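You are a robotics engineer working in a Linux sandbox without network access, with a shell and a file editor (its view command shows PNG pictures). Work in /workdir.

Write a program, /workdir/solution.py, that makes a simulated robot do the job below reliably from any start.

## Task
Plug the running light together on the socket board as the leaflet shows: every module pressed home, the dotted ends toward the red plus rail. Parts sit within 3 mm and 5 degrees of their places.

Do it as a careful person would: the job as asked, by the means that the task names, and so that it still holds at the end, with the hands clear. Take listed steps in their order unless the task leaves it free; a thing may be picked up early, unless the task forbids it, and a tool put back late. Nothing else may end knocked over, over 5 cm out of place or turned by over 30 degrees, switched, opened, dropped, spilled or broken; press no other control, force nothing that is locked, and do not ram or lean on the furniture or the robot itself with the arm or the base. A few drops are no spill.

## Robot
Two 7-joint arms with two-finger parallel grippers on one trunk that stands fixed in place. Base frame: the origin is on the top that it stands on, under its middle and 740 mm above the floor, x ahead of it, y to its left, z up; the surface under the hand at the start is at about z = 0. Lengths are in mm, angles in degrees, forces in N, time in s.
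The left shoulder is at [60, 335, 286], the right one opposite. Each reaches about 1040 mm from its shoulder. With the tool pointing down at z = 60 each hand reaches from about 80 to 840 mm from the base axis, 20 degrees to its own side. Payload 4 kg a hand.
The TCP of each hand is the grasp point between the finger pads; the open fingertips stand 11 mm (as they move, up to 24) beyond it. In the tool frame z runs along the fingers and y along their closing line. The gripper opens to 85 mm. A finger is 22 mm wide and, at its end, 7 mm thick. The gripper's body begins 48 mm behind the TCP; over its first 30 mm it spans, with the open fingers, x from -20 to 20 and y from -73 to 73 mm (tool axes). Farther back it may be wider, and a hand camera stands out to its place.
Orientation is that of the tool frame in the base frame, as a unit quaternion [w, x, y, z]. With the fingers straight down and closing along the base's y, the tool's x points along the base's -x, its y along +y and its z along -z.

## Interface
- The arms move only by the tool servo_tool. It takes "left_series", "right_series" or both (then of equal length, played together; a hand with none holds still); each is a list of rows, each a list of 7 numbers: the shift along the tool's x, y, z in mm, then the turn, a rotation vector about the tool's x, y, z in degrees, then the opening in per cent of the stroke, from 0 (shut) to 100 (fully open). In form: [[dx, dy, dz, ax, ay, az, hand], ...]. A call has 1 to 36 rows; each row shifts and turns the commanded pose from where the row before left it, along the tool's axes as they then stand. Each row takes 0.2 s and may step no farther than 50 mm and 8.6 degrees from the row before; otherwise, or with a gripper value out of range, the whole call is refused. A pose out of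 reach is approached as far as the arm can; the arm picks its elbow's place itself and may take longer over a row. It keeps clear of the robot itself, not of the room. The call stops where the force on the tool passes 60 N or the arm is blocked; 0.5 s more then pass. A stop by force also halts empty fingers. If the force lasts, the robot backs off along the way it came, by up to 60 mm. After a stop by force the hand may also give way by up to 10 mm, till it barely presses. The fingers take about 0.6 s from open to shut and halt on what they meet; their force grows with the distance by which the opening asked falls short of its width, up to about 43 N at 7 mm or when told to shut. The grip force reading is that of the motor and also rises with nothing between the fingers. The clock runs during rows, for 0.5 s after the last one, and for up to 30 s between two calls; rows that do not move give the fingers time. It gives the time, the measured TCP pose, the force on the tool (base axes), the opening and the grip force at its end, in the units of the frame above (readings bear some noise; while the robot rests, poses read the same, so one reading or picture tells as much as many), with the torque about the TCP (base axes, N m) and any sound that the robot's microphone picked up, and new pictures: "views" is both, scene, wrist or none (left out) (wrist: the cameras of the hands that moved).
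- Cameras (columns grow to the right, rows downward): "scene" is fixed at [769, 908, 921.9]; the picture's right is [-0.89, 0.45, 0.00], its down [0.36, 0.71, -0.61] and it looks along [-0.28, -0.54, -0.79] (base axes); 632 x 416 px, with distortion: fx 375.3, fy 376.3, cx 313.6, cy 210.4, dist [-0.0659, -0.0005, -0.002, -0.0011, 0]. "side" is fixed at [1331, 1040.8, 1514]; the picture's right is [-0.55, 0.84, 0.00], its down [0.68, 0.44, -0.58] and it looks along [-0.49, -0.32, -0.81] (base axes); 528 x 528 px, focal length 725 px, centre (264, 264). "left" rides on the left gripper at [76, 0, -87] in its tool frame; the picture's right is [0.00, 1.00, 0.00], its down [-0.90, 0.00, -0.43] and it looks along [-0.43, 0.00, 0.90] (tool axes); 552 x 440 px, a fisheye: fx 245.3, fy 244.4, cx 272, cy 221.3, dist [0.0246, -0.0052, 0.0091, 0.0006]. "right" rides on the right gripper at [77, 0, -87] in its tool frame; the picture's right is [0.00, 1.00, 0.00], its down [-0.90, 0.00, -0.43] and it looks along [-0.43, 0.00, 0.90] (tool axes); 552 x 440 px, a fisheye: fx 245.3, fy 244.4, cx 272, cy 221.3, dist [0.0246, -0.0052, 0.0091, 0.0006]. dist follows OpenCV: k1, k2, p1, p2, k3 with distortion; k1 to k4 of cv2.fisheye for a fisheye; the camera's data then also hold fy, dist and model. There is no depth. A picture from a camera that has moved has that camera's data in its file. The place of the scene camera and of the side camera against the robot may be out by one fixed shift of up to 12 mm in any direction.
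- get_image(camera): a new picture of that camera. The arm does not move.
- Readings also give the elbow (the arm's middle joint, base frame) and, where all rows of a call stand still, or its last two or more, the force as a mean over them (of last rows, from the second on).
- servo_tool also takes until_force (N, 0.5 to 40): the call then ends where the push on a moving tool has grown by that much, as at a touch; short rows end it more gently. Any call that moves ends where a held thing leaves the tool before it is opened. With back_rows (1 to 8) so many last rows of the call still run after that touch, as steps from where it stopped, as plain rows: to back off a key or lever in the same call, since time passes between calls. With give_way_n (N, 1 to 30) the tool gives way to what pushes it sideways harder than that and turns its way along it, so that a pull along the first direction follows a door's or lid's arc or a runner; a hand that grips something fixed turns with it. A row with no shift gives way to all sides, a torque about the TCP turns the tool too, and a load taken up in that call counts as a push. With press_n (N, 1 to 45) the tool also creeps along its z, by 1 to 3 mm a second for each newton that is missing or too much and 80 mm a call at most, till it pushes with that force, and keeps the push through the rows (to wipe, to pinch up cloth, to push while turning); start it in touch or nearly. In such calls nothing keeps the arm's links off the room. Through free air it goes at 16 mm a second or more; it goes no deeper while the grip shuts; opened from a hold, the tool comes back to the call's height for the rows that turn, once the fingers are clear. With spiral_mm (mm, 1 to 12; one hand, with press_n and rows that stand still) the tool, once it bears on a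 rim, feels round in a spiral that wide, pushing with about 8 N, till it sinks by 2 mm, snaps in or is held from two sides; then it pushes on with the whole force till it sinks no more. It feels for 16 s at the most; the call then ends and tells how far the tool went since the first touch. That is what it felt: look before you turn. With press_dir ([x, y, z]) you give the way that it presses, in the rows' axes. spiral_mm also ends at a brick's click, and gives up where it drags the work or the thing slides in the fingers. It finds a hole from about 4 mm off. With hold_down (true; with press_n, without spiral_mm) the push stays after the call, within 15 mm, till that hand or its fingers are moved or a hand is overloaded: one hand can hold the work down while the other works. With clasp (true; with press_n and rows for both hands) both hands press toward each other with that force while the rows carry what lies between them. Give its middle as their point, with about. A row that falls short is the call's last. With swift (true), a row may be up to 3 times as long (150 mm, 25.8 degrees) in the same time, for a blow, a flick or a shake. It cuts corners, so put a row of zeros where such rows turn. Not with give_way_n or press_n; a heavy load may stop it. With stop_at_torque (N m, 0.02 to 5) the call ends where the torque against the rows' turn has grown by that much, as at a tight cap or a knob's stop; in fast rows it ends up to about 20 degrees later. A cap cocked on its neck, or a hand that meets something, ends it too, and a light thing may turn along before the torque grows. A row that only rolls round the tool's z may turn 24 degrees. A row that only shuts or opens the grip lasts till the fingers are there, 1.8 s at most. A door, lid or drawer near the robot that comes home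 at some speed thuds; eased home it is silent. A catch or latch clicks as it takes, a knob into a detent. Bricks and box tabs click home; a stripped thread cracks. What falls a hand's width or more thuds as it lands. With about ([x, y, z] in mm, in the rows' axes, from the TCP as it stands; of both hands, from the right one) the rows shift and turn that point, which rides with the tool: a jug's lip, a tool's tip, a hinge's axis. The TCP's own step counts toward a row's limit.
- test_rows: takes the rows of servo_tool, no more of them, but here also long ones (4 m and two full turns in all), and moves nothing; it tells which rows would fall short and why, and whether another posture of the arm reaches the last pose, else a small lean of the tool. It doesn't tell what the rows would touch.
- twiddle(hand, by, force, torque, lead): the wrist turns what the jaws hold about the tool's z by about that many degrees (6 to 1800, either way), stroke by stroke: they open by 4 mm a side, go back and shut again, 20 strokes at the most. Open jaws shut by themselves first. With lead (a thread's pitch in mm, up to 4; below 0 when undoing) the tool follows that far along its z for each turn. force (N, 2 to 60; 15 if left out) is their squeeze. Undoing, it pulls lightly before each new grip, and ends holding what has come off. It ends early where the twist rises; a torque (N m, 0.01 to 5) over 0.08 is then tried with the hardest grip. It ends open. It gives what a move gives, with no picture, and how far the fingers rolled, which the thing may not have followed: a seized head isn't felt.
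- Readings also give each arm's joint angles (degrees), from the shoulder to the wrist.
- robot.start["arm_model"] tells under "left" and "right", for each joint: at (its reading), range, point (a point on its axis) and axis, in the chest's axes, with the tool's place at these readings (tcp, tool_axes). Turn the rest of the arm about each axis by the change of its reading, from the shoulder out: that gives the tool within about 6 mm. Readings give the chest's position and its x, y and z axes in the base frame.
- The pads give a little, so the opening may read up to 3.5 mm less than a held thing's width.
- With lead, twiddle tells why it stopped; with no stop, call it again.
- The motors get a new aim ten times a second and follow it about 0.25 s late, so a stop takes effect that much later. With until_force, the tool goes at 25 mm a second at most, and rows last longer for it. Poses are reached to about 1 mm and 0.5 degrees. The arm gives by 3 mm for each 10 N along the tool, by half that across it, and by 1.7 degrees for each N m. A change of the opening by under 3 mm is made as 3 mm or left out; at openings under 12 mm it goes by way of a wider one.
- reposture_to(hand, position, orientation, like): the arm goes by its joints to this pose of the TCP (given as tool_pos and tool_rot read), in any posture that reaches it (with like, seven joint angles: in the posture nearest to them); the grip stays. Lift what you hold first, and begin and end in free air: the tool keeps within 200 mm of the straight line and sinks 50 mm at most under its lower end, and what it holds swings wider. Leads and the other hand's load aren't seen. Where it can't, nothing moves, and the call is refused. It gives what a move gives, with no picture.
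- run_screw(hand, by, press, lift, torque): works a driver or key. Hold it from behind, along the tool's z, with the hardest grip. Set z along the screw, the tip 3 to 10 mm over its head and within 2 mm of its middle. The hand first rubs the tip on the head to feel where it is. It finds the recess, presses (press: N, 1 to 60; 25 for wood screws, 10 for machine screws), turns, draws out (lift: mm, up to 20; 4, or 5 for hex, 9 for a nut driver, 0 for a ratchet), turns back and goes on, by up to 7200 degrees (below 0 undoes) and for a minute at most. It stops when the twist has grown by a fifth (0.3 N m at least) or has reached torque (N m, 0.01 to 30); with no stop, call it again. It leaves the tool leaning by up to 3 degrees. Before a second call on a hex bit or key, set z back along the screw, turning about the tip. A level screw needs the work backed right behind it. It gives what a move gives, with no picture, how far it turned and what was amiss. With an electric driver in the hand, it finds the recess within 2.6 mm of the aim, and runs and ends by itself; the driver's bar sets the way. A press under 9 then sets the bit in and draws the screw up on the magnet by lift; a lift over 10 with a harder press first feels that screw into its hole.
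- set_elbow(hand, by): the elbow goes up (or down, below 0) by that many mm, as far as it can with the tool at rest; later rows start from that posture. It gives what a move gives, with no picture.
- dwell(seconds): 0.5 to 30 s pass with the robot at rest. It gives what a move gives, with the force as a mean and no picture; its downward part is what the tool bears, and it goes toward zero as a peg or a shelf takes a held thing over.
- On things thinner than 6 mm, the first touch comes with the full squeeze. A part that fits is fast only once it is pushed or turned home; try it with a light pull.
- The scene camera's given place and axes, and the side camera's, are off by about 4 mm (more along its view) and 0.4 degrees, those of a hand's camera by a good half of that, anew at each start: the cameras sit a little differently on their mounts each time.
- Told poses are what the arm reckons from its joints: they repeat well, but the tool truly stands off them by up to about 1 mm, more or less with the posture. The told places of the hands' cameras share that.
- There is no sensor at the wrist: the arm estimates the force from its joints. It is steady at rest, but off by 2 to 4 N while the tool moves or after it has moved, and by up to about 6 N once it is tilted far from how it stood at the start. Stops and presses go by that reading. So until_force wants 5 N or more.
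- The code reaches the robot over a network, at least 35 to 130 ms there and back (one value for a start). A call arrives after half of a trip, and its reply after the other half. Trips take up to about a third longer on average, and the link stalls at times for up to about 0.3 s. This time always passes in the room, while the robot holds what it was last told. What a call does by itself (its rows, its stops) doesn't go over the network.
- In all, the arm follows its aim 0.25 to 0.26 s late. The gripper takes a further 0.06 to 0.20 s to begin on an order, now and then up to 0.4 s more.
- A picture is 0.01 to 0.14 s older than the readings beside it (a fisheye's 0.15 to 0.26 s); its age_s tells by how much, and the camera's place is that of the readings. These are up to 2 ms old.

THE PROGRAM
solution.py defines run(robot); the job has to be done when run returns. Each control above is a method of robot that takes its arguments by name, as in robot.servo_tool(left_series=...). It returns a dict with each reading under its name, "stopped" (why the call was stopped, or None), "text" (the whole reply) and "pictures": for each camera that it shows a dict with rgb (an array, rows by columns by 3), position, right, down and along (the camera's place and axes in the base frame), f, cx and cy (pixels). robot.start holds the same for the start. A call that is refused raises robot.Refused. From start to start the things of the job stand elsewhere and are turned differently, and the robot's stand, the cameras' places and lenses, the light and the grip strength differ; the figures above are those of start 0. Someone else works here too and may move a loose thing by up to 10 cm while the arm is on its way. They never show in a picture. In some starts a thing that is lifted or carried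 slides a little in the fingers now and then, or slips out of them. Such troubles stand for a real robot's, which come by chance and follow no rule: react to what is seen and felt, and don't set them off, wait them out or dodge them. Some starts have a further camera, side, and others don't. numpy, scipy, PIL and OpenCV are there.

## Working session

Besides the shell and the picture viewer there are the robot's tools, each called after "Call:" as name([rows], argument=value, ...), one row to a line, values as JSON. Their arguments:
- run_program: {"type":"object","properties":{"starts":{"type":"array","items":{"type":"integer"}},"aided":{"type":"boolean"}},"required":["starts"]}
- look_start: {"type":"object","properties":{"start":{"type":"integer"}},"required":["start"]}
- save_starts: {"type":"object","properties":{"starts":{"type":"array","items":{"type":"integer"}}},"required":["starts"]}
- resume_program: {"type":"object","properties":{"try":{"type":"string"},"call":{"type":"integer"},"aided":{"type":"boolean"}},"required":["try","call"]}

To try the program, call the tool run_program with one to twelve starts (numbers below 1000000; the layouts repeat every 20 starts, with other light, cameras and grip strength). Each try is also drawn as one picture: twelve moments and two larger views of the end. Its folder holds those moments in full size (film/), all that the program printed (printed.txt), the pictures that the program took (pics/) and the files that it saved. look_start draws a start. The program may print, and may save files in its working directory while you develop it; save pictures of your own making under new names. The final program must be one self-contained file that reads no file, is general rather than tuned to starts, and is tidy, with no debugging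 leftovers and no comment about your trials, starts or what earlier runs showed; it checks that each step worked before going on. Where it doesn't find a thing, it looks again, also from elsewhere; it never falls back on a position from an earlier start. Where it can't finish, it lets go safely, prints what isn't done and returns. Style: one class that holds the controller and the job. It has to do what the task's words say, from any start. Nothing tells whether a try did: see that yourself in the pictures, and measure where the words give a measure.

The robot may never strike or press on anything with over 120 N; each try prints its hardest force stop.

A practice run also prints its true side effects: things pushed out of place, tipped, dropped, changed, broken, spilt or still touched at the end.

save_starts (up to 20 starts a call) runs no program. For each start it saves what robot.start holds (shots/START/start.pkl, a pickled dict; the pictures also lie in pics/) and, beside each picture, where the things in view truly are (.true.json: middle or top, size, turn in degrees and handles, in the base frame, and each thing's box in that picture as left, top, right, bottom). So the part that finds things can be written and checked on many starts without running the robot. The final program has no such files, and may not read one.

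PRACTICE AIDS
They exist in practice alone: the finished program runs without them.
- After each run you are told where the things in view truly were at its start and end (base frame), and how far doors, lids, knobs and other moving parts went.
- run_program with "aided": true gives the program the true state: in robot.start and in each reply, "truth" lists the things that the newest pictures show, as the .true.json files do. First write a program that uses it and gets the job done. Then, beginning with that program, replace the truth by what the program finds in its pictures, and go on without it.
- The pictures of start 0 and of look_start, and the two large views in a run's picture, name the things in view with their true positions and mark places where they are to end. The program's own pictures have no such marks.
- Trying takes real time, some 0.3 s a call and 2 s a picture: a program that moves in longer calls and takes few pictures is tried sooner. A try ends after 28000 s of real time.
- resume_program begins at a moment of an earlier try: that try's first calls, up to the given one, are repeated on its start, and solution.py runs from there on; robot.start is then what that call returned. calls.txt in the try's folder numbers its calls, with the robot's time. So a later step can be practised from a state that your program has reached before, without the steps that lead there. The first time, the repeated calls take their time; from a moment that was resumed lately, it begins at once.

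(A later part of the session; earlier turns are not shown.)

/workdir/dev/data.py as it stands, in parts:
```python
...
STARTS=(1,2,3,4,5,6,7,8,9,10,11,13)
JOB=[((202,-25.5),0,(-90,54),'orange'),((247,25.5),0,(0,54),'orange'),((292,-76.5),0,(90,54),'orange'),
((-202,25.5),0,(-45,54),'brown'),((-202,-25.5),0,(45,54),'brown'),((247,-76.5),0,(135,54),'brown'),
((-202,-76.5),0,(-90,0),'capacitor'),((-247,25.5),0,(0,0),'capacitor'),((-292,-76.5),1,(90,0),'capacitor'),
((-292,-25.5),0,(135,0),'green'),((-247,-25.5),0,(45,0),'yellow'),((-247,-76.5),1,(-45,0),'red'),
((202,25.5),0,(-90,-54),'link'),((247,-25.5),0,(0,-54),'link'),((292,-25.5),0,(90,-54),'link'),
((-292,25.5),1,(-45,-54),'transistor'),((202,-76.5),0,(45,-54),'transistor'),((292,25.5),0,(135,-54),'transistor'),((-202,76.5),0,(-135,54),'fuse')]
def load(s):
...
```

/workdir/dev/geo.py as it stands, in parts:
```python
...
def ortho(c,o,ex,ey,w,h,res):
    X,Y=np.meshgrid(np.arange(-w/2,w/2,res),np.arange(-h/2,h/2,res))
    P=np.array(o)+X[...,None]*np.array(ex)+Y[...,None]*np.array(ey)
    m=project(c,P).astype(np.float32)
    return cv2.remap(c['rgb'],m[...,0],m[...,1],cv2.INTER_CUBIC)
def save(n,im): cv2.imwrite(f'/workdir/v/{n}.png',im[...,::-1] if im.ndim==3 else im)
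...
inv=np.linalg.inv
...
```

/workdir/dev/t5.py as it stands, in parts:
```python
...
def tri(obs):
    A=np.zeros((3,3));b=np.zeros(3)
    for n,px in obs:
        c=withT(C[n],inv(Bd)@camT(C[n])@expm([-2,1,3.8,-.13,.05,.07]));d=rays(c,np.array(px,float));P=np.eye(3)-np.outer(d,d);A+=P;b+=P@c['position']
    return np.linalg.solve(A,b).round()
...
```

View /workdir/v/a.png

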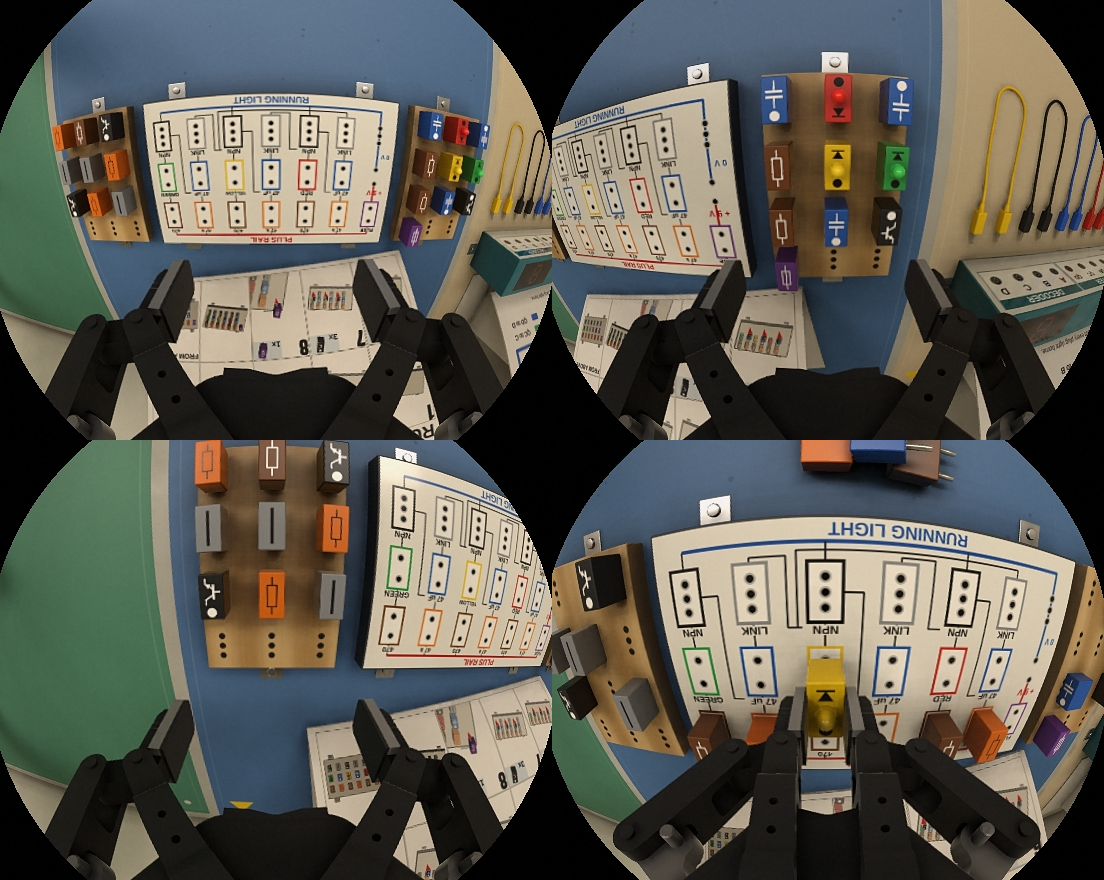

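```bash
cd /workdir/dev; cat > t7.py <<'E'
from data import *
# body / ink colours relative to the board's white, and the outline inks
import collections
acc=collections.defaultdict(list); ink=collections.defaultdict(list)
for s in STARTS:
    D=load(s)
    w=ortho(D['wide'][0],[0,0,0],[1,0,0],[0,1,0],300,180,1).reshape(-1,3).astype(float)
    white=np.median(w[w.sum(1)>np.percentile(w.sum(1),40)],0)
    c=D['wide'][0]
    for (sx,sy),fl,(tx,ty),k in JOB:
        v=D[f'rack{int(np.sign(sx)*247)}_10'][0]
        p=ortho(v,[sx,sy,25],[1,0,0],[0,1,0],15,31,.5).reshape(-1,3).astype(float)
        acc[k].append(np.median(p,0)/white)
        o=ortho(c,[tx,ty,0],[1,0,0],[0,1,0],30,24,.25).astype(float).mean(0)
        g=o.sum(1); i=np.argsort(g[:30])[0]; j=90+np.argsort(g[90:])[0]
        ink[k].append(np.r_[(o[i]+o[j])/2/white,i*.25-15,j*.25-15])
    print(s,white)
for k in acc: 
    a=np.array(acc[k]);b=np.array(ink[k]);print(k,a.mean(0).round(2),a.min(0).round(2),a.max(0).round(2),'|',b.mean(0).round(2),b.std(0).round(2))
save('a',ortho(load(3)['wide'][0],[0,0,0],[1,0,0],[0,-1,0],340,220,.33))
E
python3 t7.py
```

```text
1 [226. 212. 183.]
2 [207. 198. 174.]
3 [237. 221. 195.]
4 [217. 202. 177.]
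5 [229. 221. 198.]
6 [199. 188. 166.]
7 [255. 243. 215.]
8 [237. 225. 194.]
9 [232. 215. 190.]
10 [224. 214. 185.]
11 [226. 219. 194.]
13 [232. 217. 190.]
orange [0.94 0.48 0.16] [0.8  0.4  0.09] [1.07 0.58 0.28] | [  0.86   0.66   0.5  -10.4   10.92] [0.03 0.05 0.06 0.36 0.32]
brown [0.48 0.31 0.21] [0.39 0.24 0.14] [0.58 0.41 0.33] | [  0.59   0.5    0.41 -10.43  10.86] [0.06 0.07 0.08 0.33 0.32]
capacitor [0.28 0.43 0.79] [0.17 0.32 0.64] [0.41 0.52 0.95] | [  0.47   0.55   0.69 -10.38  10.89] [0.07 0.07 0.06 0.33 0.31]
green [0.22 0.62 0.3 ] [0.2  0.56 0.27] [0.26 0.7  0.35] | [  0.55   0.71   0.55 -10.38  10.88] [0.05 0.04 0.06 0.33 0.33]
yellow [0.89 0.74 0.12] [0.82 0.68 0.1 ] [0.99 0.83 0.14] | [  0.94   0.87   0.54 -10.44  10.96] [0.01 0.02 0.04 0.34 0.29]
red [0.81 0.26 0.25] [0.75 0.23 0.21] [0.9  0.29 0.29] | [  0.77   0.48   0.43 -10.44  10.9 ] [0.04 0.07 0.08 0.34 0.33]
link [0.57 0.58 0.62] [0.47 0.49 0.52] [0.65 0.67 0.71] | [  0.72   0.73   0.73 -10.4   10.9 ] [0.04 0.04 0.04 0.35 0.35]
transistor [0.22 0.22 0.22] [0.13 0.13 0.13] [0.35 0.35 0.36] | [  0.38   0.37   0.33 -10.42  10.85] [0.07 0.08 0.09 0.32 0.34]
fuse [0.36 0.24 0.47] [0.32 0.19 0.41] [0.42 0.32 0.53] | [  0.6    0.51   0.61 -10.35  10.9 ] [0.07 0.08 0.08 0.39 0.36]
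```

View /workdir/v/a.png

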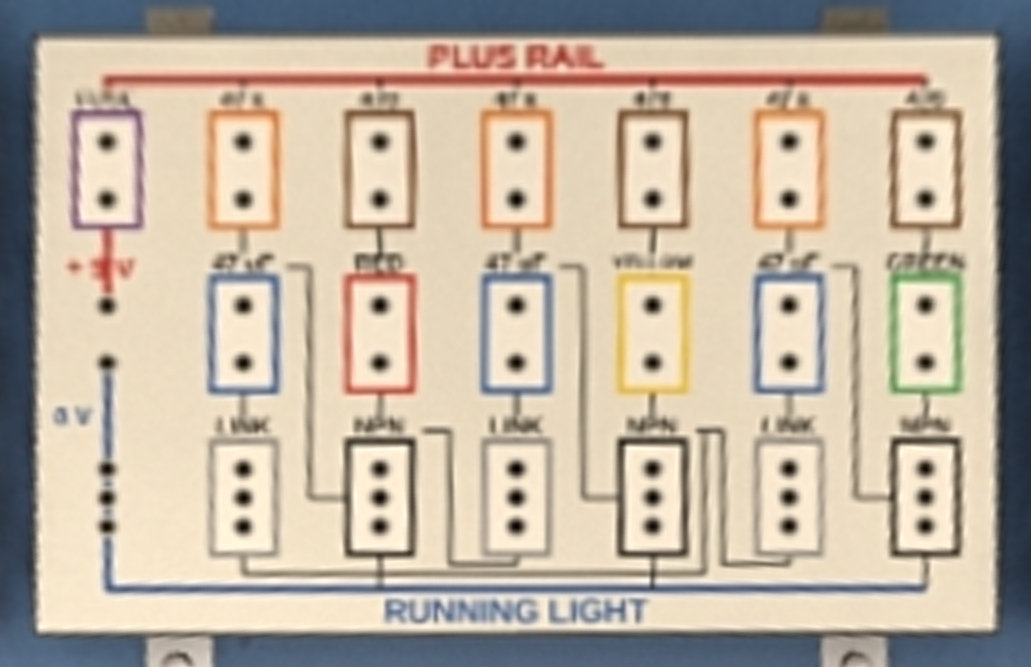

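```bash
mkdir -p /workdir/src; cd /workdir/src; cat > vision.py <<'E'
"""Plugs the running light together on the socket board, in the leaflet's order.

Lengths are in mm and angles in degrees; poses are 4 x 4 matrices in the base frame.
A module's frame lies in the middle of its top face, z up and y toward its dot.
The board's frame lies in the middle of its top, z up and y toward the plus rail.
"""
import functools
import itertools
from types import SimpleNamespace

import cv2
import numpy as np
from numpy.linalg import inv, norm
from scipy.optimize import least_squares, linear_sum_assignment
from scipy.spatial.transform import Rotation

# ---------------------------------------------------------------- the kit

BODY = np.array([19.0, 35.0, 30.0])
PIN = 15.0
DOME = 10.0
BOARD = np.array([316.0, 196.0, 25.0])
RACK_HEIGHT = 20.0
PLACES = np.array([[45.0 * i, 54.0 * j, 0.0] for j in (1, 0, -1) for i in range(-3, 4)])
HOLES = np.array([p + [0, y, 0] for p in PLACES for y in (-9.5, 0, 9.5) if y or p[1] < 0])

# The printed symbols, as strokes: (width, points).
ZIGZAG = [(1.25, [(-3.55, -8.05), (3.55, -8.05), (3.55, 8.05), (-3.55, 8.05), (-3.55, -8.05)])]
SYMBOLS = {
    'resistor': ZIGZAG + [(1.25, [(0, 8.05), (0, 13.8)]), (1.25, [(0, -8.05), (0, -13.8)])],
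    'fuse': ZIGZAG + [(1.25, [(0, -13.8), (0, 13.8)])],
    'link': [(2.1, [(0, -12.2), (0, 12.2)])],
    'capacitor': [(7.6, [(0, 11.8), (0, 11.8)]), (1.25, [(0, 5.8), (0, -2.1)]),
                  (1.9, [(-5.4, -2.1), (5.4, -2.1)]), (1.9, [(-5.4, -6.1), (5.4, -6.1)]),
                  (1.25, [(0, -6.1), (0, -14.1)])],
    'lamp': [(6.9, [(0, 12), (0, 12)]), (1.2, [(-4, -12.7), (4, -12.7)]),
             (1.2, [(-2.8, -7.5), (2.8, -7.5), (0, -11.3), (-2.8, -7.5)]), (2.4, [(0, -8.8), (0, -8.8)])],
    'transistor': [(7.6, [(0, 11.9), (0, 11.9)]), (1.9, [(-2, 0.9), (-2, -9.2)]),
                   (1.25, [(-6.7, -4.2), (-2, -4.2)]), (1.25, [(-2, -2), (4.1, 1.9), (4.1, 5.8)]),
                   (1.25, [(-2, -6.4), (4.1, -10.2), (4.1, -14)]), (2.6, [(2, -8.7), (2, -8.7)])],
}
DOTTED = ('capacitor', 'lamp', 'transistor')


def part(count, symbol, colour, white_ink):
    return SimpleNamespace(count=count, symbol=symbol, colour=np.array(colour), ink=1 if white_ink else -1)


# The leaflet's steps in their order; colours are fractions of the board's white.
KINDS = {
    'orange resistor': part(3, 'resistor', (0.94, 0.48, 0.16), False),
    'brown resistor': part(3, 'resistor', (0.48, 0.31, 0.21), True),
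    'capacitor': part(3, 'capacitor', (0.26, 0.42, 0.77), True),
    'green lamp': part(1, 'lamp', (0.22, 0.62, 0.30), False),
    'yellow lamp': part(1, 'lamp', (0.89, 0.74, 0.12), False),
    'red lamp': part(1, 'lamp', (0.81, 0.24, 0.23), False),
    'link': part(3, 'link', (0.57, 0.58, 0.62), False),
    'transistor': part(3, 'transistor', (0.19, 0.19, 0.19), True),
    'fuse': part(1, 'fuse', (0.36, 0.24, 0.47), True),
}

# ---------------------------------------------------------------- geometry


def frame(shift=(0, 0, 0), turn=(0, 0, 0)):
    """The pose (or poses) with this shift and this rotation vector."""
    shift, turn = np.broadcast_arrays(np.asarray(shift, float), np.asarray(turn, float))
    pose = np.zeros(shift.shape[:-1] + (4, 4))
    rotation = Rotation.from_rotvec(np.radians(turn.reshape(-1, 3)))
    pose[..., :3, :3] = rotation.as_matrix().reshape(shift.shape + (3,))
    pose[..., :3, 3] = shift
    pose[..., 3, 3] = 1
    return pose


def turn_of(pose):
    return Rotation.from_matrix(pose[..., :3, :3]).as_rotvec(degrees=True)


def carry(pose, points):
    """Points of a pose's own frame, in the outer frame."""
    return np.asarray(points, float) @ np.swapaxes(pose[..., :3, :3], -1, -2) + pose[..., None, :3, 3]


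def raised(pose, height):
    return frame((0, 0, height)) @ pose


def grid(half_x, half_y, step):
    """Points on the plane z = 0, as rows (y) by columns (x), with one in the very middle."""
    xs, ys = (np.arange(-int(half / step), int(half / step) + 1) * step for half in (half_x, half_y))
    x, y = np.meshgrid(xs, ys)
    return np.stack([x, y, 0 * x], -1)


# ---------------------------------------------------------------- pictures


def make_view(picture, mount=np.eye(4)):
    """A picture with its lens, its camera's pose and its edges."""
    told = frame(picture['position'])
    axes = np.array([picture['right'], picture['down'], picture['along']], float).T
    told[:3, :3] = Rotation.from_matrix(axes).as_matrix()
    rgb = np.asarray(picture['rgb'], np.float32)
    soft = cv2.GaussianBlur(rgb, (0, 0), 0.6)
    slope = np.dstack([cv2.Sobel(soft, -1, 1, 0), cv2.Sobel(soft, -1, 0, 1)]) / 8
    strongest = cv2.dilate(norm(slope, axis=2), np.ones((5, 5), np.uint8))
    return SimpleNamespace(
        rgb=rgb, edges=slope / (cv2.blur(strongest, (3, 3))[..., None] + 4), told=told, pose=told @ mount,
        focal=np.array([picture['f'], picture.get('fy', picture['f'])]),
        centre=np.array([picture['cx'], picture['cy']]),
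        fisheye=picture.get('model') == 'fisheye', dist=list(picture.get('dist', [])) + [0.0] * 5)


def project(view, points):
    q = (points - view.pose[:3, 3]) @ view.pose[:3, :3]
    d = view.dist
    if view.fisheye:
        radius = np.hypot(q[..., :1], q[..., 1:2]) + 1e-9
        angle = np.arctan2(radius, q[..., 2:])
        a2 = angle * angle
        xy = q[..., :2] * (angle * (1 + a2 * (d[0] + a2 * (d[1] + a2 * (d[2] + a2 * d[3])))) / radius)
    else:
        xy = np.clip(q[..., :2] / np.maximum(q[..., 2:], 1.0), -1.5, 1.5)
        r2 = np.sum(xy * xy, -1, keepdims=True)
        xy = xy * (1 + r2 * (d[0] + r2 * (d[1] + r2 * d[4])) + 2 * (xy @ [d[3], d[2]])[..., None]) + r2 * [d[3], d[2]]
    return xy * view.focal + view.centre


def pick_pixels(image, pixels):
    """The image's values at an array (rows by columns by 2) of pixel positions."""
    return cv2.remap(image, pixels.astype(np.float32), None, cv2.INTER_LINEAR)


def rectify(view, plane, half_x, half_y, step):
    """What the view shows of a plane, as if seen square on."""
    return pick_pixels(view.rgb, project(view, carry(plane, grid(half_x, half_y, step))))


def draw(strokes, half_x, half_y, step):
    """Strokes as an image of the share that is inked, laid out like grid()."""
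    rows, columns = grid(half_x, half_y, step).shape[:2]
    fine = int(np.ceil(step / 0.1))
    image = np.zeros((rows * fine, columns * fine), np.uint8)
    for width, points in strokes:
        pixels = np.array(points) * fine / step + (np.array(image.shape[::-1]) - 1) / 2
        cv2.polylines(image, [np.round(pixels * 16).astype(np.int32)], False, 255,
                      max(1, round(width * fine / step) - 1), cv2.LINE_AA, 4)
    return cv2.resize(image.astype(np.float32) / 255, (columns, rows), interpolation=cv2.INTER_AREA)


# ---------------------------------------------------------------- modules in pictures

@functools.lru_cache(None)
def symbol_samples(symbol):
    """Points on a module's top face and how much ink each has."""
    ink = cv2.GaussianBlur(draw(SYMBOLS[symbol], 8, 16, 0.2), (0, 0), 1.8)
    return grid(8, 16, 0.2)[::4, ::4].reshape(-1, 3), ink[::4, ::4].ravel()


@functools.lru_cache(None)
def body_edges():
    """Points on the body's edges, the edges' directions and the normals of the two faces at each."""
    samples = []
    half, axes = BODY / 2 - 0.3, np.eye(3)
    for along, first, second in ((0, 1, 2), (1, 2, 0), (2, 0, 1)):
        for a, b in itertools.product((-1, 1), repeat=2):
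            for t in np.linspace(2 - half[along], half[along] - 2, 10):
                point = half * (a * axes[first] + b * axes[second]) + t * axes[along] - [0, 0, BODY[2] / 2]
                samples.append([point, axes[along], a * axes[first], b * axes[second]])
    return np.swapaxes(samples, 0, 1)


def behind_dome(points, eye):
    """Which points of a lamp's top its dome hides from an eye (all in the module's frame)."""
    sight = (eye - points) / norm(eye - points, axis=1, keepdims=True)
    return np.any([norm(np.cross([0, 0, z] - points, sight), axis=1) < 5.8 for z in (0, 2.5, 5)], 0)


def likeness(kind, view, guess):
    """A function that rates poses near the guess: (how well the edges fit, how well the symbol does)."""
    eye = carry(inv(guess), view.pose[None, :3, 3])[0]
    points, along, first, second = body_edges()
    sight = (eye - points) / norm(eye - points, axis=1, keepdims=True)
    seen = np.maximum(np.sum(first * sight, 1), np.sum(second * sight, 1)) > 0.08
    points, along = points[seen], along[seen]
    top, ink = symbol_samples(kind.symbol)
    if kind.symbol == 'lamp':
        free = ~behind_dome(top, eye)
        top, ink = top[free], ink[free]
    top_seen = eye[2] > 0.3 * norm(eye) and len(top) > 100
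    ink = kind.ink * (ink - ink.mean()) / (norm(ink - ink.mean()) + 1e-9)

    def rate(poses):
        pixels = project(view, carry(poses, points))
        tangent = project(view, carry(poses, points + along)) - pixels
        tangent /= norm(tangent, axis=-1, keepdims=True) + 1e-9
        slope = pick_pixels(view.edges, pixels)
        across = slope[..., :3] * tangent[..., 1:] - slope[..., 3:] * tangent[..., :1]
        edges = norm(across, axis=-1).mean(1)
        if not top_seen:
            return edges, 0 * edges
        grey = pick_pixels(view.rgb, project(view, carry(poses, top))).sum(-1)
        grey -= grey.mean(1, keepdims=True)
        return edges, grey @ ink / (norm(grey, axis=1) + 100)
    return rate


def fit_module(kind, views, guess, spread, rounds=12, tries=160):
    """The pose near the guess that explains the views best.

    spread tells how far it may lie off: along and about the module's own axes.
    Returns the pose and how well its edges and its symbol fit.
    """
    random = np.random.default_rng(0)
    spread = np.asarray(spread, float)
    middle = frame((0, 0, -BODY[2] / 2))
    raters = [likeness(kind, view, guess) for view in views]
    mean, cover, best = np.zeros(6), np.eye(6), np.zeros(6)
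    for _ in range(rounds):
        steps = np.vstack([best, mean, random.multivariate_normal(mean, cover, tries)])
        poses = guess @ middle @ frame(steps[:, :3] * spread[:3], steps[:, 3:] * spread[3:]) @ inv(middle)
        edges, symbol = np.mean([rate(poses) for rate in raters], 0)
        order = np.argsort(0.004 * np.sum(steps ** 2, 1) - edges - symbol)
        elite = steps[order[:tries // 8]]
        cover = 0.2 * cover + 0.8 * (elite - mean).T @ (elite - mean) / len(elite)
        mean, best = elite.mean(0), elite[0]
    return poses[order[0]], edges[order[0]], symbol[order[0]]
E
cd ../dev; cat > t8.py <<'E'
import sys,time; sys.path.insert(0,'/workdir/src')
from data import load,JOB,STARTS,save
from vision import *
np.set_printoptions(suppress=True,precision=2,linewidth=150)
NAME=dict(orange='orange resistor',brown='brown resistor',green='green lamp',yellow='yellow lamp',red='red lamp')
import collections
acc=collections.defaultdict(list)
t=time.time();n=0
for s in STARTS[::2]:
    D=load(s)
    for k,((sx,sy),fl,tg,kn) in enumerate(JOB):
        if k in(7,8,9,15): continue
        kind=KINDS[NAME.get(kn,kn)]
        c,tool,l=D[f'grip{k}'];v=make_view(c)
        true=frame((sx,sy,25),(0,0,180*fl))
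        g=true@frame((0,1.5,-3),(2,0,0))
        p,e,sy_=fit_module(kind,[v],g,(.5,3,4,4,.5,.5));n+=1
        d=inv(true)@p
        acc[kn].append([*d[:3,3],*turn_of(d),carry(d,[[0,0,-45]])[0,1],e,sy_])
print((time.time()-t)/n)
for k,a in acc.items(): a=np.array(a);print(f'{k:11}',a.mean(0),a.std(0))
E
python3 t8.py
```

```text
0.1396533171335856
orange      [-0.1   0.85  0.78 -0.36 -0.04 -0.    0.57  0.67  0.34] [0.43 1.45 0.49 1.2  0.17 0.16 1.26 0.02 0.02]
brown       [-0.34  0.18  0.74 -0.03 -0.07 -0.02  0.15  0.59  0.86] [0.53 1.57 0.51 0.93 0.21 0.19 1.37 0.03 0.03]
capacitor   [-0.46  0.7   0.11 -1.83 -0.23  0.07 -0.74  0.67  0.84] [0.74 1.35 0.29 0.21 0.25 0.22 1.25 0.01 0.01]
yellow      [ 0.04 -1.04  1.8   1.21  0.03 -0.04 -0.09  0.62  0.32] [0.31 1.42 0.71 0.32 0.11 0.08 1.42 0.01 0.02]
red         [-0.31  1.6  -0.49 -1.79 -0.12  0.12  0.2   0.59  0.17] [0.44 1.53 1.7  2.49 0.12 0.09 2.36 0.03 0.04]
link        [-0.34  1.52  0.6  -1.83 -0.11 -0.1   0.08  0.6   0.47] [0.49 1.16 0.57 0.34 0.2  0.17 1.25 0.02 0.02]
transistor  [-0.39  1.51  0.41 -1.61 -0.2  -0.08  0.24  0.65  0.88] [0.37 0.99 0.41 0.18 0.14 0.13 1.06 0.02 0.02]
fuse        [-0.48  0.74  0.   -1.68 -0.1  -0.13 -0.58  0.61  0.87] [0.53 1.4  0.44 0.13 0.17 0.21 1.36 0.02 0.01]
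```

```bash
cd /workdir/dev; cat > t9.py <<'E'
import sys,time; sys.path.insert(0,'/workdir/src')
from data import load,JOB,STARTS,save
from vision import *
np.set_printoptions(suppress=True,precision=2,linewidth=150)
NAME=dict(orange='orange resistor',brown='brown resistor',green='green lamp',yellow='yellow lamp',red='red lamp')
def overlay(v,pose,kind,box=None,z=5):
    pts=project(v,carry(pose,body_edges()[0])); c=pts.mean(0).astype(int)
    x0,y0=c[0]-35,c[1]-50
    im=cv2.resize(np.clip(v.rgb[y0:y0+100,x0:x0+70],0,255).astype(np.uint8),None,fx=z,fy=z,interpolation=cv2.INTER_CUBIC)
    for p in pts: cv2.circle(im,tuple(np.round((p-[x0,y0]+.5)*z-.5).astype(int)),1,(0,255,0),-1)
    top,ink=symbol_samples(kind.symbol)
    for p in project(v,carry(pose,top[ink>.55])): cv2.circle(im,tuple(np.round((p-[x0,y0]+.5)*z-.5).astype(int)),1,(255,0,255),-1)
    return im
if __name__=='__main__':
  ims=[]
  D=load(3)
  for k in (0,3,6,10,11,12,16,18):
    (sx,sy),fl,tg,kn=JOB[k]
    kind=KINDS[NAME.get(kn,kn)]
    c,tool,l=D[f'grip{k}'];v=make_view(c)
    true=frame((sx,sy,25),(0,0,180*fl))
    p,e,sy_=fit_module(kind,[v],true,(.5,3,4,4,.5,.5))
    d=inv(true)@p;print(kn,d[:3,3],turn_of(d),e,sy_)
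    ims.append(overlay(v,p,kind))
  save('a',np.vstack([np.hstack(ims[:4]),np.hstack(ims[4:])]))
E
python3 t9.py
```

```text
orange [-0.35 -1.26  0.91] [0.79 0.02 0.29] 0.6679108888532398 0.32605209946632385
brown [-0.36  0.89  1.  ] [ 1.19 -0.08  0.03] 0.6269490007921501 0.8967573642730713
capacitor [-0.47  2.33 -0.3 ] [-1.93 -0.16  0.2 ] 0.6737240466263886 0.82750403881073
yellow [0.04 0.62 1.39] [1.2  0.   0.21] 0.6101591725685092 0.33453288674354553
red [-0.18 -0.5   0.97] [-0.09 -0.29  0.34] 0.5902427131319425 0.1778099685907364
link [0.41 0.17 0.73] [-1.99  0.28  0.03] 0.5835164751201413 0.49042242765426636
transistor [-0.73  0.11  0.75] [-1.43 -0.25  0.04] 0.6919816650164947 0.8563712239265442
fuse [-0.6   1.01  0.42] [ 0.15 -0.03 -0.6 ] 0.6244434948467903 0.8734247088432312
```

View /workdir/v/a.png

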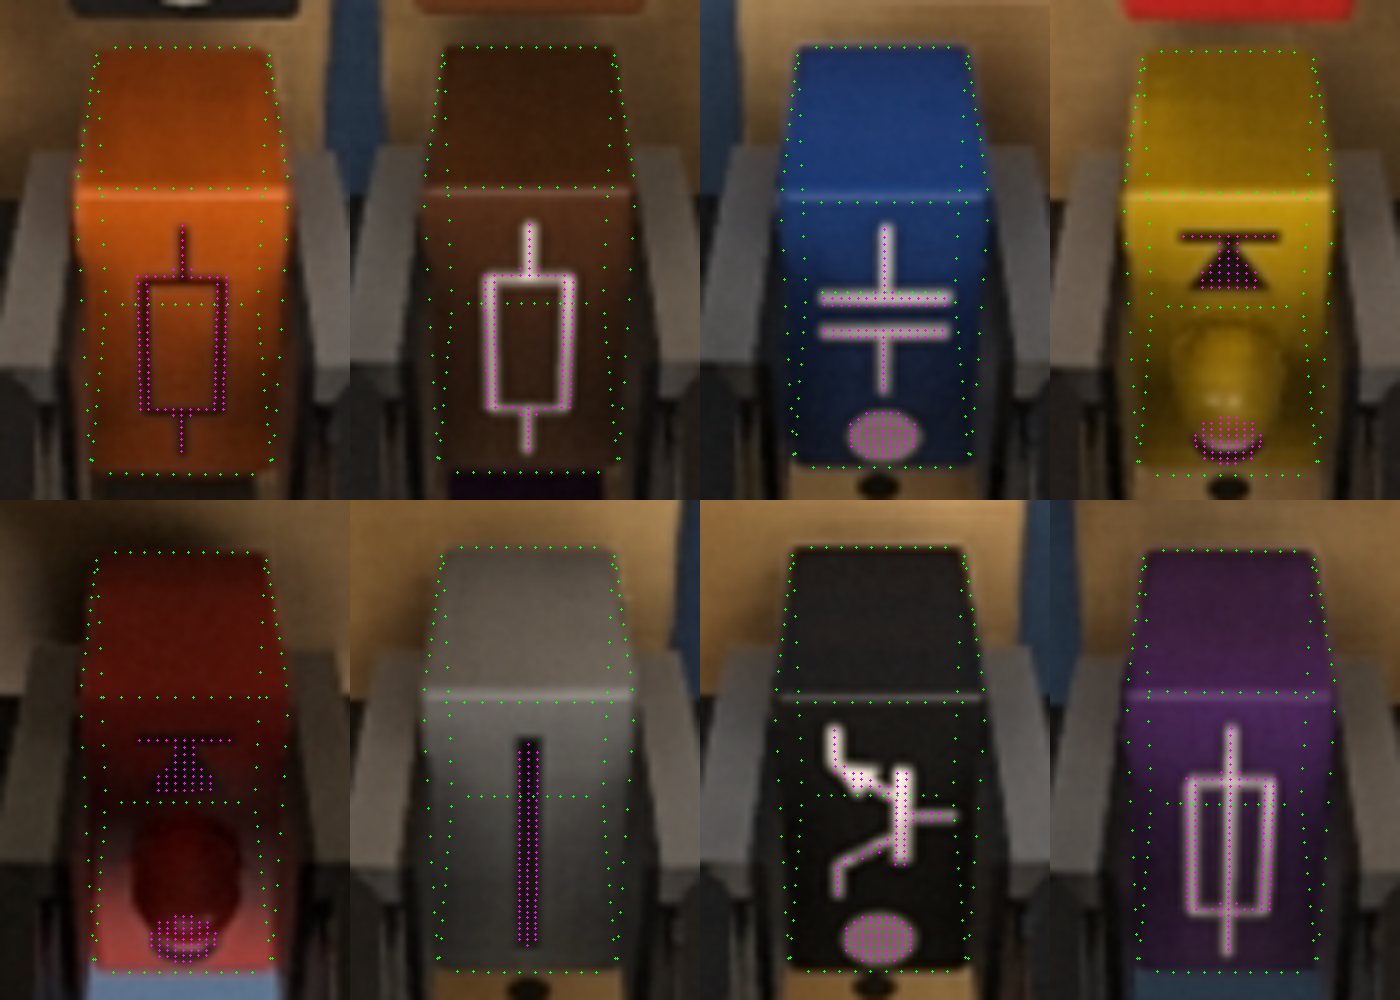

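```bash
cd /workdir/src; python3 - <<'E'
s=open('vision.py').read()
s=s.replace("""    strongest = cv2.dilate(norm(slope, axis=2), np.ones((5, 5), np.uint8))
    return SimpleNamespace(
        rgb=rgb, edges""","""    strongest = cv2.dilate(norm(slope, axis=2), np.ones((5, 5), np.uint8))
    return SimpleNamespace(
        rgb=rgb, shade=np.log(rgb.mean(2) + 12), edges""")
s=s.replace("""    return grid(8, 16, 0.2)[::4, ::4].reshape(-1, 3), ink[::4, ::4].ravel()
""","""    return grid(8, 16, 0.2)[::4, ::4].reshape(-1, 3), ink[::4, ::4].ravel()


def without_shading(points):
    \"\"\"A basis of the smooth changes of light over these points of a face.\"\"\"
    x, y = points[:, 0] / 8, points[:, 1] / 16
    return np.linalg.qr(np.stack([x ** i * y ** j for i in range(3) for j in range(5 - i)], 1))[0]
""")
s=s.replace("""    seen = np.maximum(np.sum(first * sight, 1), np.sum(second * sight, 1)) > 0.08
""","""    seen = np.sum(first * sight, 1) * np.sum(second * sight, 1) < 0
""")
s=s.replace("""    ink = kind.ink * (ink - ink.mean()) / (norm(ink - ink.mean()) + 1e-9)
""","""    smooth = without_shading(top)
    ink = ink - smooth @ (ink @ smooth)
    ink *= kind.ink / norm(ink)
""")
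s=s.replace("""        grey = pick_pixels(view.rgb, project(view, carry(poses, top))).sum(-1)
        grey -= grey.mean(1, keepdims=True)
        return edges, grey @ ink / (norm(grey, axis=1) + 100)""","""        grey = pick_pixels(view.shade, project(view, carry(poses, top)))
        grey = grey - grey @ smooth @ smooth.T
        return edges, grey @ ink / (norm(grey, axis=1) + 0.3)""")
open('vision.py','w').write(s)
E
cd ../dev; python3 t8.py; cat > t10.py <<'E'
import sys,time; sys.path.insert(0,'/workdir/src')
from t9 import *
import collections
acc=collections.defaultdict(list)
for s in STARTS:
    D=load(s)
    for k,((sx,sy),fl,tg,kn) in enumerate(JOB):
        if k in(7,8,9,15): continue
        kind=KINDS[NAME.get(kn,kn)]
        c,tool,l=D[f'grip{k}'];v=make_view(c)
        true=frame((sx,sy,25),(0,0,180*fl))
        p,e,sy_=fit_module(kind,[v],true,(.5,3,4,4,.5,.5))
        held=inv(tool)@p
        c,tool,l=D[f'over{k}'];v=make_view(c)
        if l['left_opening']<15: continue
        g=tool@held
        p,e,sy_=fit_module(kind,[v],g@frame((0,0,-2)),(.5,3,5,5,.5,.5))
        d=inv(g)@p
        r=np.array([*d[:3,3],turn_of(d)[0],carry(d,[[0,0,-45]])[0,1],e,sy_])
        if abs(r[2])>1.3 or abs(r[4])>.8: print(s,k,kn,r)
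        else: acc[kn].append(r)
for k,a in acc.items(): a=np.array(a);print(f'{k:11}',a.mean(0),a.std(0))
E
python3 t10.py
```

```text
0.1202464050716824
orange      [-0.12  1.18  0.55 -0.81 -0.07 -0.01  0.54  0.65  0.84] [0.44 1.24 0.49 0.39 0.21 0.22 1.34 0.02 0.01]
brown       [-0.34  0.31  0.73 -0.4  -0.07 -0.03  0.    0.57  0.95] [0.53 1.32 0.37 0.53 0.22 0.21 1.45 0.02 0.01]
capacitor   [-0.5   0.2   0.6  -1.13 -0.27  0.16 -0.69  0.65  0.94] [0.74 1.35 0.28 0.13 0.24 0.21 1.32 0.01 0.  ]
yellow      [-0.   -1.02  1.91  1.   -0.03  0.02 -0.23  0.57  0.69] [0.33 1.23 0.72 0.48 0.14 0.14 1.44 0.02 0.02]
red         [-0.39  0.61  1.09  0.3  -0.22  0.17  0.85  0.59  0.68] [0.45 1.42 0.52 0.26 0.09 0.1  1.28 0.01 0.04]
link        [-0.37  1.1   0.77 -0.93 -0.16 -0.08  0.37  0.58  0.9 ] [0.51 1.17 0.56 0.35 0.21 0.2  1.19 0.02 0.01]
transistor  [-0.39  1.05  0.8  -0.79 -0.19 -0.    0.43  0.63  0.94] [0.37 1.11 0.4  0.26 0.16 0.11 1.   0.02 0.  ]
fuse        [-0.48  0.25  0.34 -0.68 -0.02 -0.05 -0.29  0.59  0.94] [0.53 1.38 0.35 0.22 0.06 0.24 1.39 0.01 0.01]
1 10 yellow [ 0.09 -1.41  1.55  1.19 -0.48  0.6   0.84]
1 11 red [ 1.74  4.13 -5.08 -2.64  2.06  0.54  0.65]
1 12 link [-0.19 -0.16 -0.08  1.58  1.08  0.56  0.89]
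1 13 link [-0.28 -0.54  1.54  1.36  0.52  0.51  0.88]
2 3 brown [ 0.25 -0.52  0.62 -0.96 -1.27  0.52  0.95]
2 10 yellow [ 0.14  0.36 -4.41  0.05  0.4   0.64  0.78]
2 11 red [ 1.02  2.78 -5.46 -2.53  0.8   0.55  0.61]
2 12 link [ 0.2  -0.3  -1.39  0.83  0.36  0.49  0.91]
2 17 transistor [ 0.19  0.63 -0.14  0.24  0.82  0.62  0.94]
3 4 brown [ 0.15  0.52 -0.68  0.7   1.07  0.63  0.95]
3 11 red [ 1.52 -2.25  2.59  0.78 -1.63  0.55  0.64]
4 1 orange [ 0.41 -0.27 -3.91  1.25  0.7   0.65  0.86]
4 10 yellow [ 0.36 -0.51 -9.92  1.19  0.43  0.65  0.89]
4 11 red [1.68 0.59 1.63 1.09 1.44 0.58 0.7 ]
4 12 link [ 0.02  0.03 -2.19  0.48  0.41  0.57  0.9 ]
4 17 transistor [-0.1  -0.43 -3.83 -0.29 -0.65  0.58  0.95]
4 18 fuse [ 0.3   0.22 -4.3  -0.3  -0.01  0.57  0.93]
5 11 red [-1.42 -0.05  1.65  0.82  0.59  0.57  0.6 ]
6 11 red [ 1.3   5.08 -5.1  -2.48  3.13  0.56  0.63]
6 13 link [ 0.52 -1.14 -2.77  2.07  0.48  0.58  0.9 ]
6 14 link [ 0.11  1.13 -4.33 -0.06  1.08  0.54  0.91]
7 2 orange [-0.07  1.09 -0.69 -0.02  1.07  0.7   0.85]
7 4 brown [-0.24  0.46 -0.37  1.03  1.28  0.57  0.94]
7 5 brown [ 0.1  -0.01 -3.67  0.29  0.22  0.59  0.95]
7 11 red [-1.68 -1.39  0.21  0.48 -1.02  0.55  0.65]
7 18 fuse [-0.01 -0.   -4.05  0.13  0.09  0.59  0.94]
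8 11 red [-1.    2.93 -6.11 -3.02  0.56  0.52  0.64]
8 17 transistor [-0.03  0.7  -0.73  0.38  1.    0.62  0.92]
9 3 brown [ 0.19 -0.08 -3.36  0.04 -0.05  0.6   0.94]
9 11 red [-1.11  2.55 -5.48 -2.83  0.33  0.53  0.62]
9 13 link [-0.23 -0.34  0.12  1.52  0.85  0.63  0.9 ]
9 17 transistor [ 0.09  0.56 -0.51  0.37  0.85  0.66  0.94]
10 5 brown [-0.01  0.55 -4.43 -0.39  0.25  0.57  0.95]
10 10 yellow [ 0.04 -0.27 -2.82  0.32 -0.02  0.59  0.77]
10 11 red [-1.21  5.07 -5.39 -2.66  2.98  0.59  0.59]
10 14 link [ 0.    1.14 -1.45 -0.19  0.98  0.61  0.9 ]
11 0 orange [ 0.16  0.76 -0.75  0.14  0.87  0.7   0.84]
11 11 red [ 1.54  3.51 -5.24 -2.32  1.68  0.56  0.59]
13 0 orange [ 0.13  0.23 -0.5  -1.42 -0.89  0.71  0.84]
13 5 brown [-0.35  0.99 -0.74 -0.12  0.9   0.65  0.95]
13 10 yellow [ 0.02 -0.36 -4.94  0.24 -0.17  0.62  0.79]
13 11 red [-1.93 -0.89  2.05  0.97 -0.13  0.58  0.59]
13 14 link [-0.    0.52 -1.08  0.73  1.09  0.62  0.91]
orange      [-0.02  0.35 -0.46 -0.27  0.14  0.69  0.84] [0.23 0.31 0.39 0.29 0.23 0.02 0.01]
brown       [-0.08  0.2  -0.2  -0.16  0.07  0.61  0.95] [0.18 0.35 0.43 0.44 0.29 0.03 0.01]
capacitor   [ 0.1  -0.17  0.17  0.18 -0.04  0.62  0.95] [0.21 0.2  0.19 0.13 0.17 0.02 0.01]
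link        [ 0.05  0.08 -0.26  0.03  0.1   0.58  0.9 ] [0.24 0.41 0.56 0.49 0.31 0.03 0.01]
transistor  [ 0.1   0.02 -0.02  0.08  0.09  0.63  0.94] [0.23 0.38 0.44 0.34 0.29 0.03 0.01]
fuse        [-0.04  0.12 -0.07  0.12  0.22  0.59  0.94] [0.13 0.23 0.41 0.16 0.28 0.03 0.01]
yellow      [-0.07 -0.02 -0.12  0.02 -0.01  0.59  0.73] [0.06 0.45 0.64 0.38 0.22 0.01 0.03]
```

```bash
cd /workdir/dev; cat > t11.py <<'E'
from t9 import *
ims=[]
for s in STARTS[:6]:
    D=load(s);o=[]
    for k,((sx,sy),fl,tg,kn) in enumerate(JOB):
        if k in(7,8,9,15): continue
        kind=KINDS[NAME.get(kn,kn)]
        c,tool,l=D[f'grip{k}'];v=make_view(c)
        true=frame((sx,sy,25),(0,0,180*fl))
        p,e,sy_=fit_module(kind,[v],true,(.5,3,1,1,.5,.5))
        o.append([p[1,3]-sy,tool[1,3]-sy,(inv(tool)@p)[0,3]])
        if k==11 and s in(1,2,3,6):
            ims.append(overlay(v,p,kind))
            held=inv(tool)@p
            c,tool,l=D[f'over{k}'];v=make_view(c);g=tool@held
            p,e,sy_=fit_module(kind,[v],g@frame((0,0,-2)),(.5,3,5,5,.5,.5))
            ims.append(overlay(v,p,kind))
    print(s);print(np.array(o).T.round(1))
save('a',np.vstack([np.hstack(ims[:4]),np.hstack(ims[4:])]))
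E
python3 t11.py
```

```text
1
[[ 2.9  3.1  3.1 -2.6 -2.   3.2 -2.2 -3.4 -3.6  2.3  2.9  3.7  2.5  3.1 -2.3]
 [ 2.6  3.4  3.9 -2.5 -2.4  2.9 -1.6 -1.8 -2.5  3.3  3.9  3.   2.2  3.6 -2.1]
 [-0.4  0.3  0.8  0.  -0.4 -0.3  0.6  1.6 -1.1  1.   1.  -0.6 -0.2  0.5  0.2]]
2
[[ 0.2  0.6  0.5  0.8  0.8  0.9  0.9 -0.6 -0.3  0.6  0.7  0.4  0.9  1.2  0.6]
 [ 1.5  1.   1.3  1.5  1.2  1.   1.7  1.3  1.3  1.4  1.   0.7 -0.1  1.3  1.4]
 [ 1.3  0.4  0.8  0.7  0.4  0.1  0.7  1.9 -1.6  0.8  0.4  0.2 -1.   0.1  0.8]]
3
[[-0.3  0.1 -0.5  1.3  1.1 -0.4  1.7  0.8  0.8 -0.5 -0.  -1.1 -0.3 -0.8  1.5]
 [ 0.2 -0.4 -0.4  1.4  1.9  0.2  1.3  1.2  2.1  0.  -0.6 -0.6 -0.2  0.1  1.8]
 [ 0.4 -0.5  0.1  0.   0.8  0.6 -0.4  0.4 -1.3  0.5 -0.6  0.4  0.1  0.9  0.3]]
4
[[-0.1 -0.4 -0.4  1.3  1.6 -0.2  2.   1.1  1.2 -0.1  0.   0.3  0.3  0.1  2. ]
 [-1.3 -0.9 -1.5  0.5  0.4 -0.8 -0.2  1.   1.2 -0.5 -0.9 -0.9 -0.8 -1.1 -0. ]
 [-1.2 -0.5 -1.2 -0.8 -1.2 -0.7 -2.2 -0.1 -0.  -0.5 -0.9 -1.2 -1.1 -1.2 -2. ]]
5
[[ 0.6  0.4  0.2  1.2  0.7  0.   1.   0.3  0.3  0.9  0.5  0.4  1.   0.6  1.3]
 [ 0.7 -0.1  0.1  0.9  0.6  0.2  1.4  0.6  0.7 -0.7 -0.1 -0.4 -0.5 -0.9  1.5]
 [ 0.1 -0.6 -0.2 -0.3 -0.1  0.2  0.5  0.3 -0.4 -1.6 -0.6 -0.8 -1.5 -1.5  0.2]]
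6
[[ 4.5  5.3  6.1 -3.1 -3.2  4.8 -3.  -5.  -5.3  2.   3.2  3.1  2.9  4.  -3.4]
 [ 3.   2.3  3.7 -4.6 -4.6  2.4 -4.9 -5.6 -5.7  1.5  3.6  3.3  2.1  4.5 -3.7]
 [-1.5 -3.  -2.4 -1.5 -1.3 -2.4 -1.9 -0.7  0.4 -0.5  0.4  0.2 -0.8  0.5 -0.3]]
```

View /workdir/v/a.png

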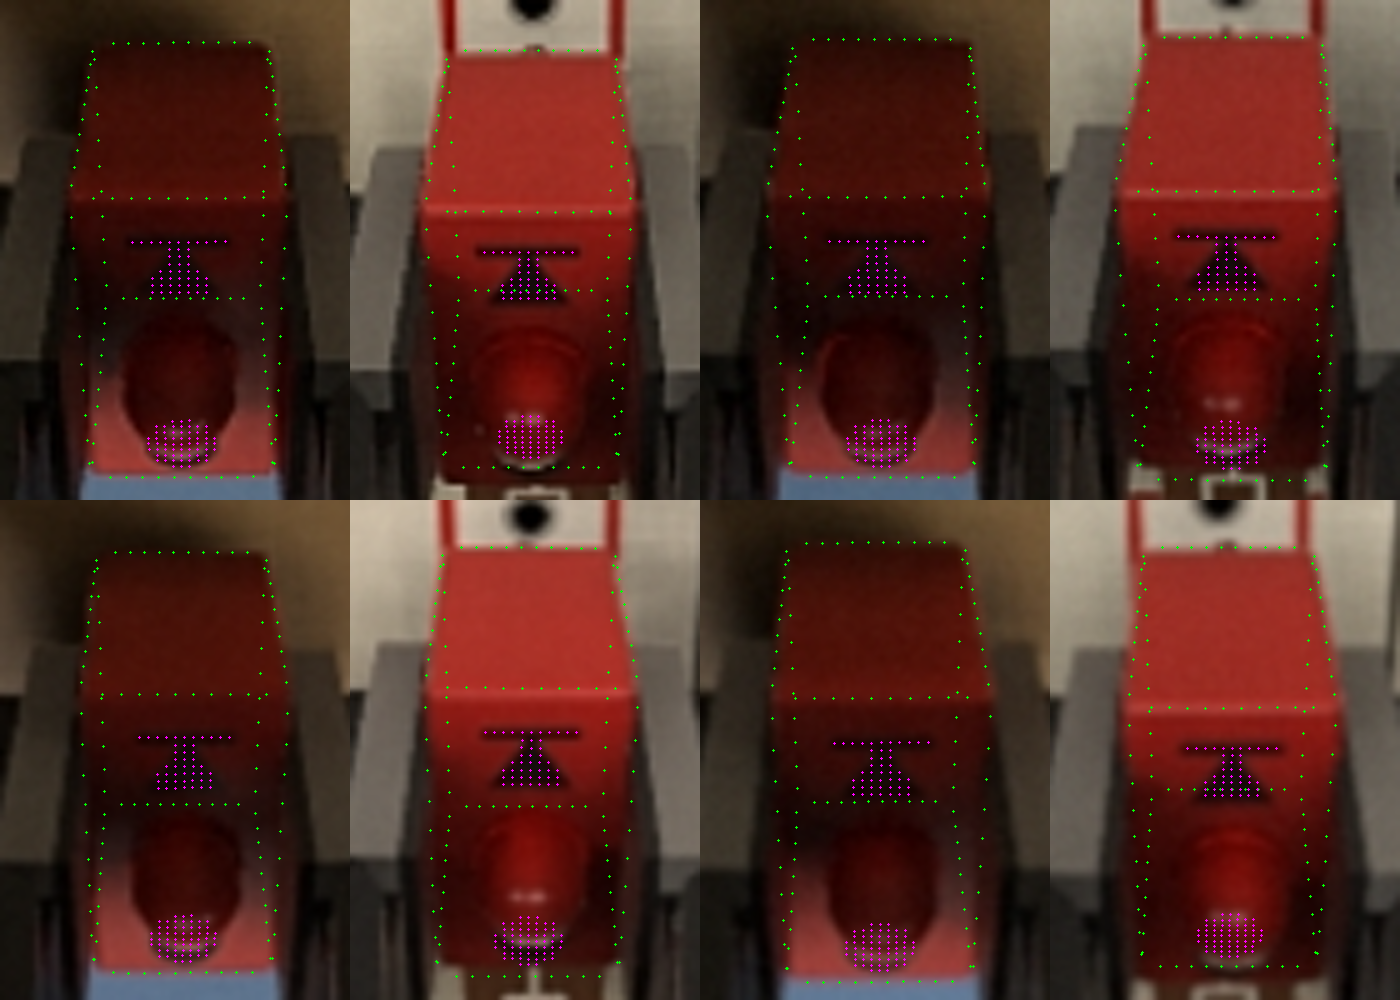

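```bash
cd /workdir/dev; cat > t12.py <<'E'
from t9 import *
import pickle
T=pickle.load(open('tops.pkl','rb'));print({k:np.shape(v) for k,v in T.items()})
ims=[np.clip(v,0,255).astype(np.uint8) for k,v in T.items()]
a=np.hstack(ims)
rows=[]
for s in (3,5):
  D=load(s);r=[]
  for n in('rack-247_10','rack-247_70','above10'):
    v=make_view(D[n][0])
    for xy in((-247,-25.5),(-292,-25.5),(-247,-76.5)):
        r.append(np.clip(rectify(v,frame((*xy,25)),12,20,.15),0,255).astype(np.uint8))
  rows.append(np.hstack(r))
b=np.vstack(rows)
a=cv2.resize(a,None,fx=b.shape[1]/a.shape[1],fy=b.shape[1]/a.shape[1])[:,:b.shape[1]]
save('a',np.vstack([a,b]))
E
python3 t12.py
```

```text
{'orange': (410, 250, 3), 'brown': (410, 250, 3), 'capacitor': (410, 250, 3), 'yellow': (410, 250, 3), 'red': (410, 250, 3), 'link': (410, 250, 3), 'transistor': (410, 250, 3), 'fuse': (410, 250, 3)}
```

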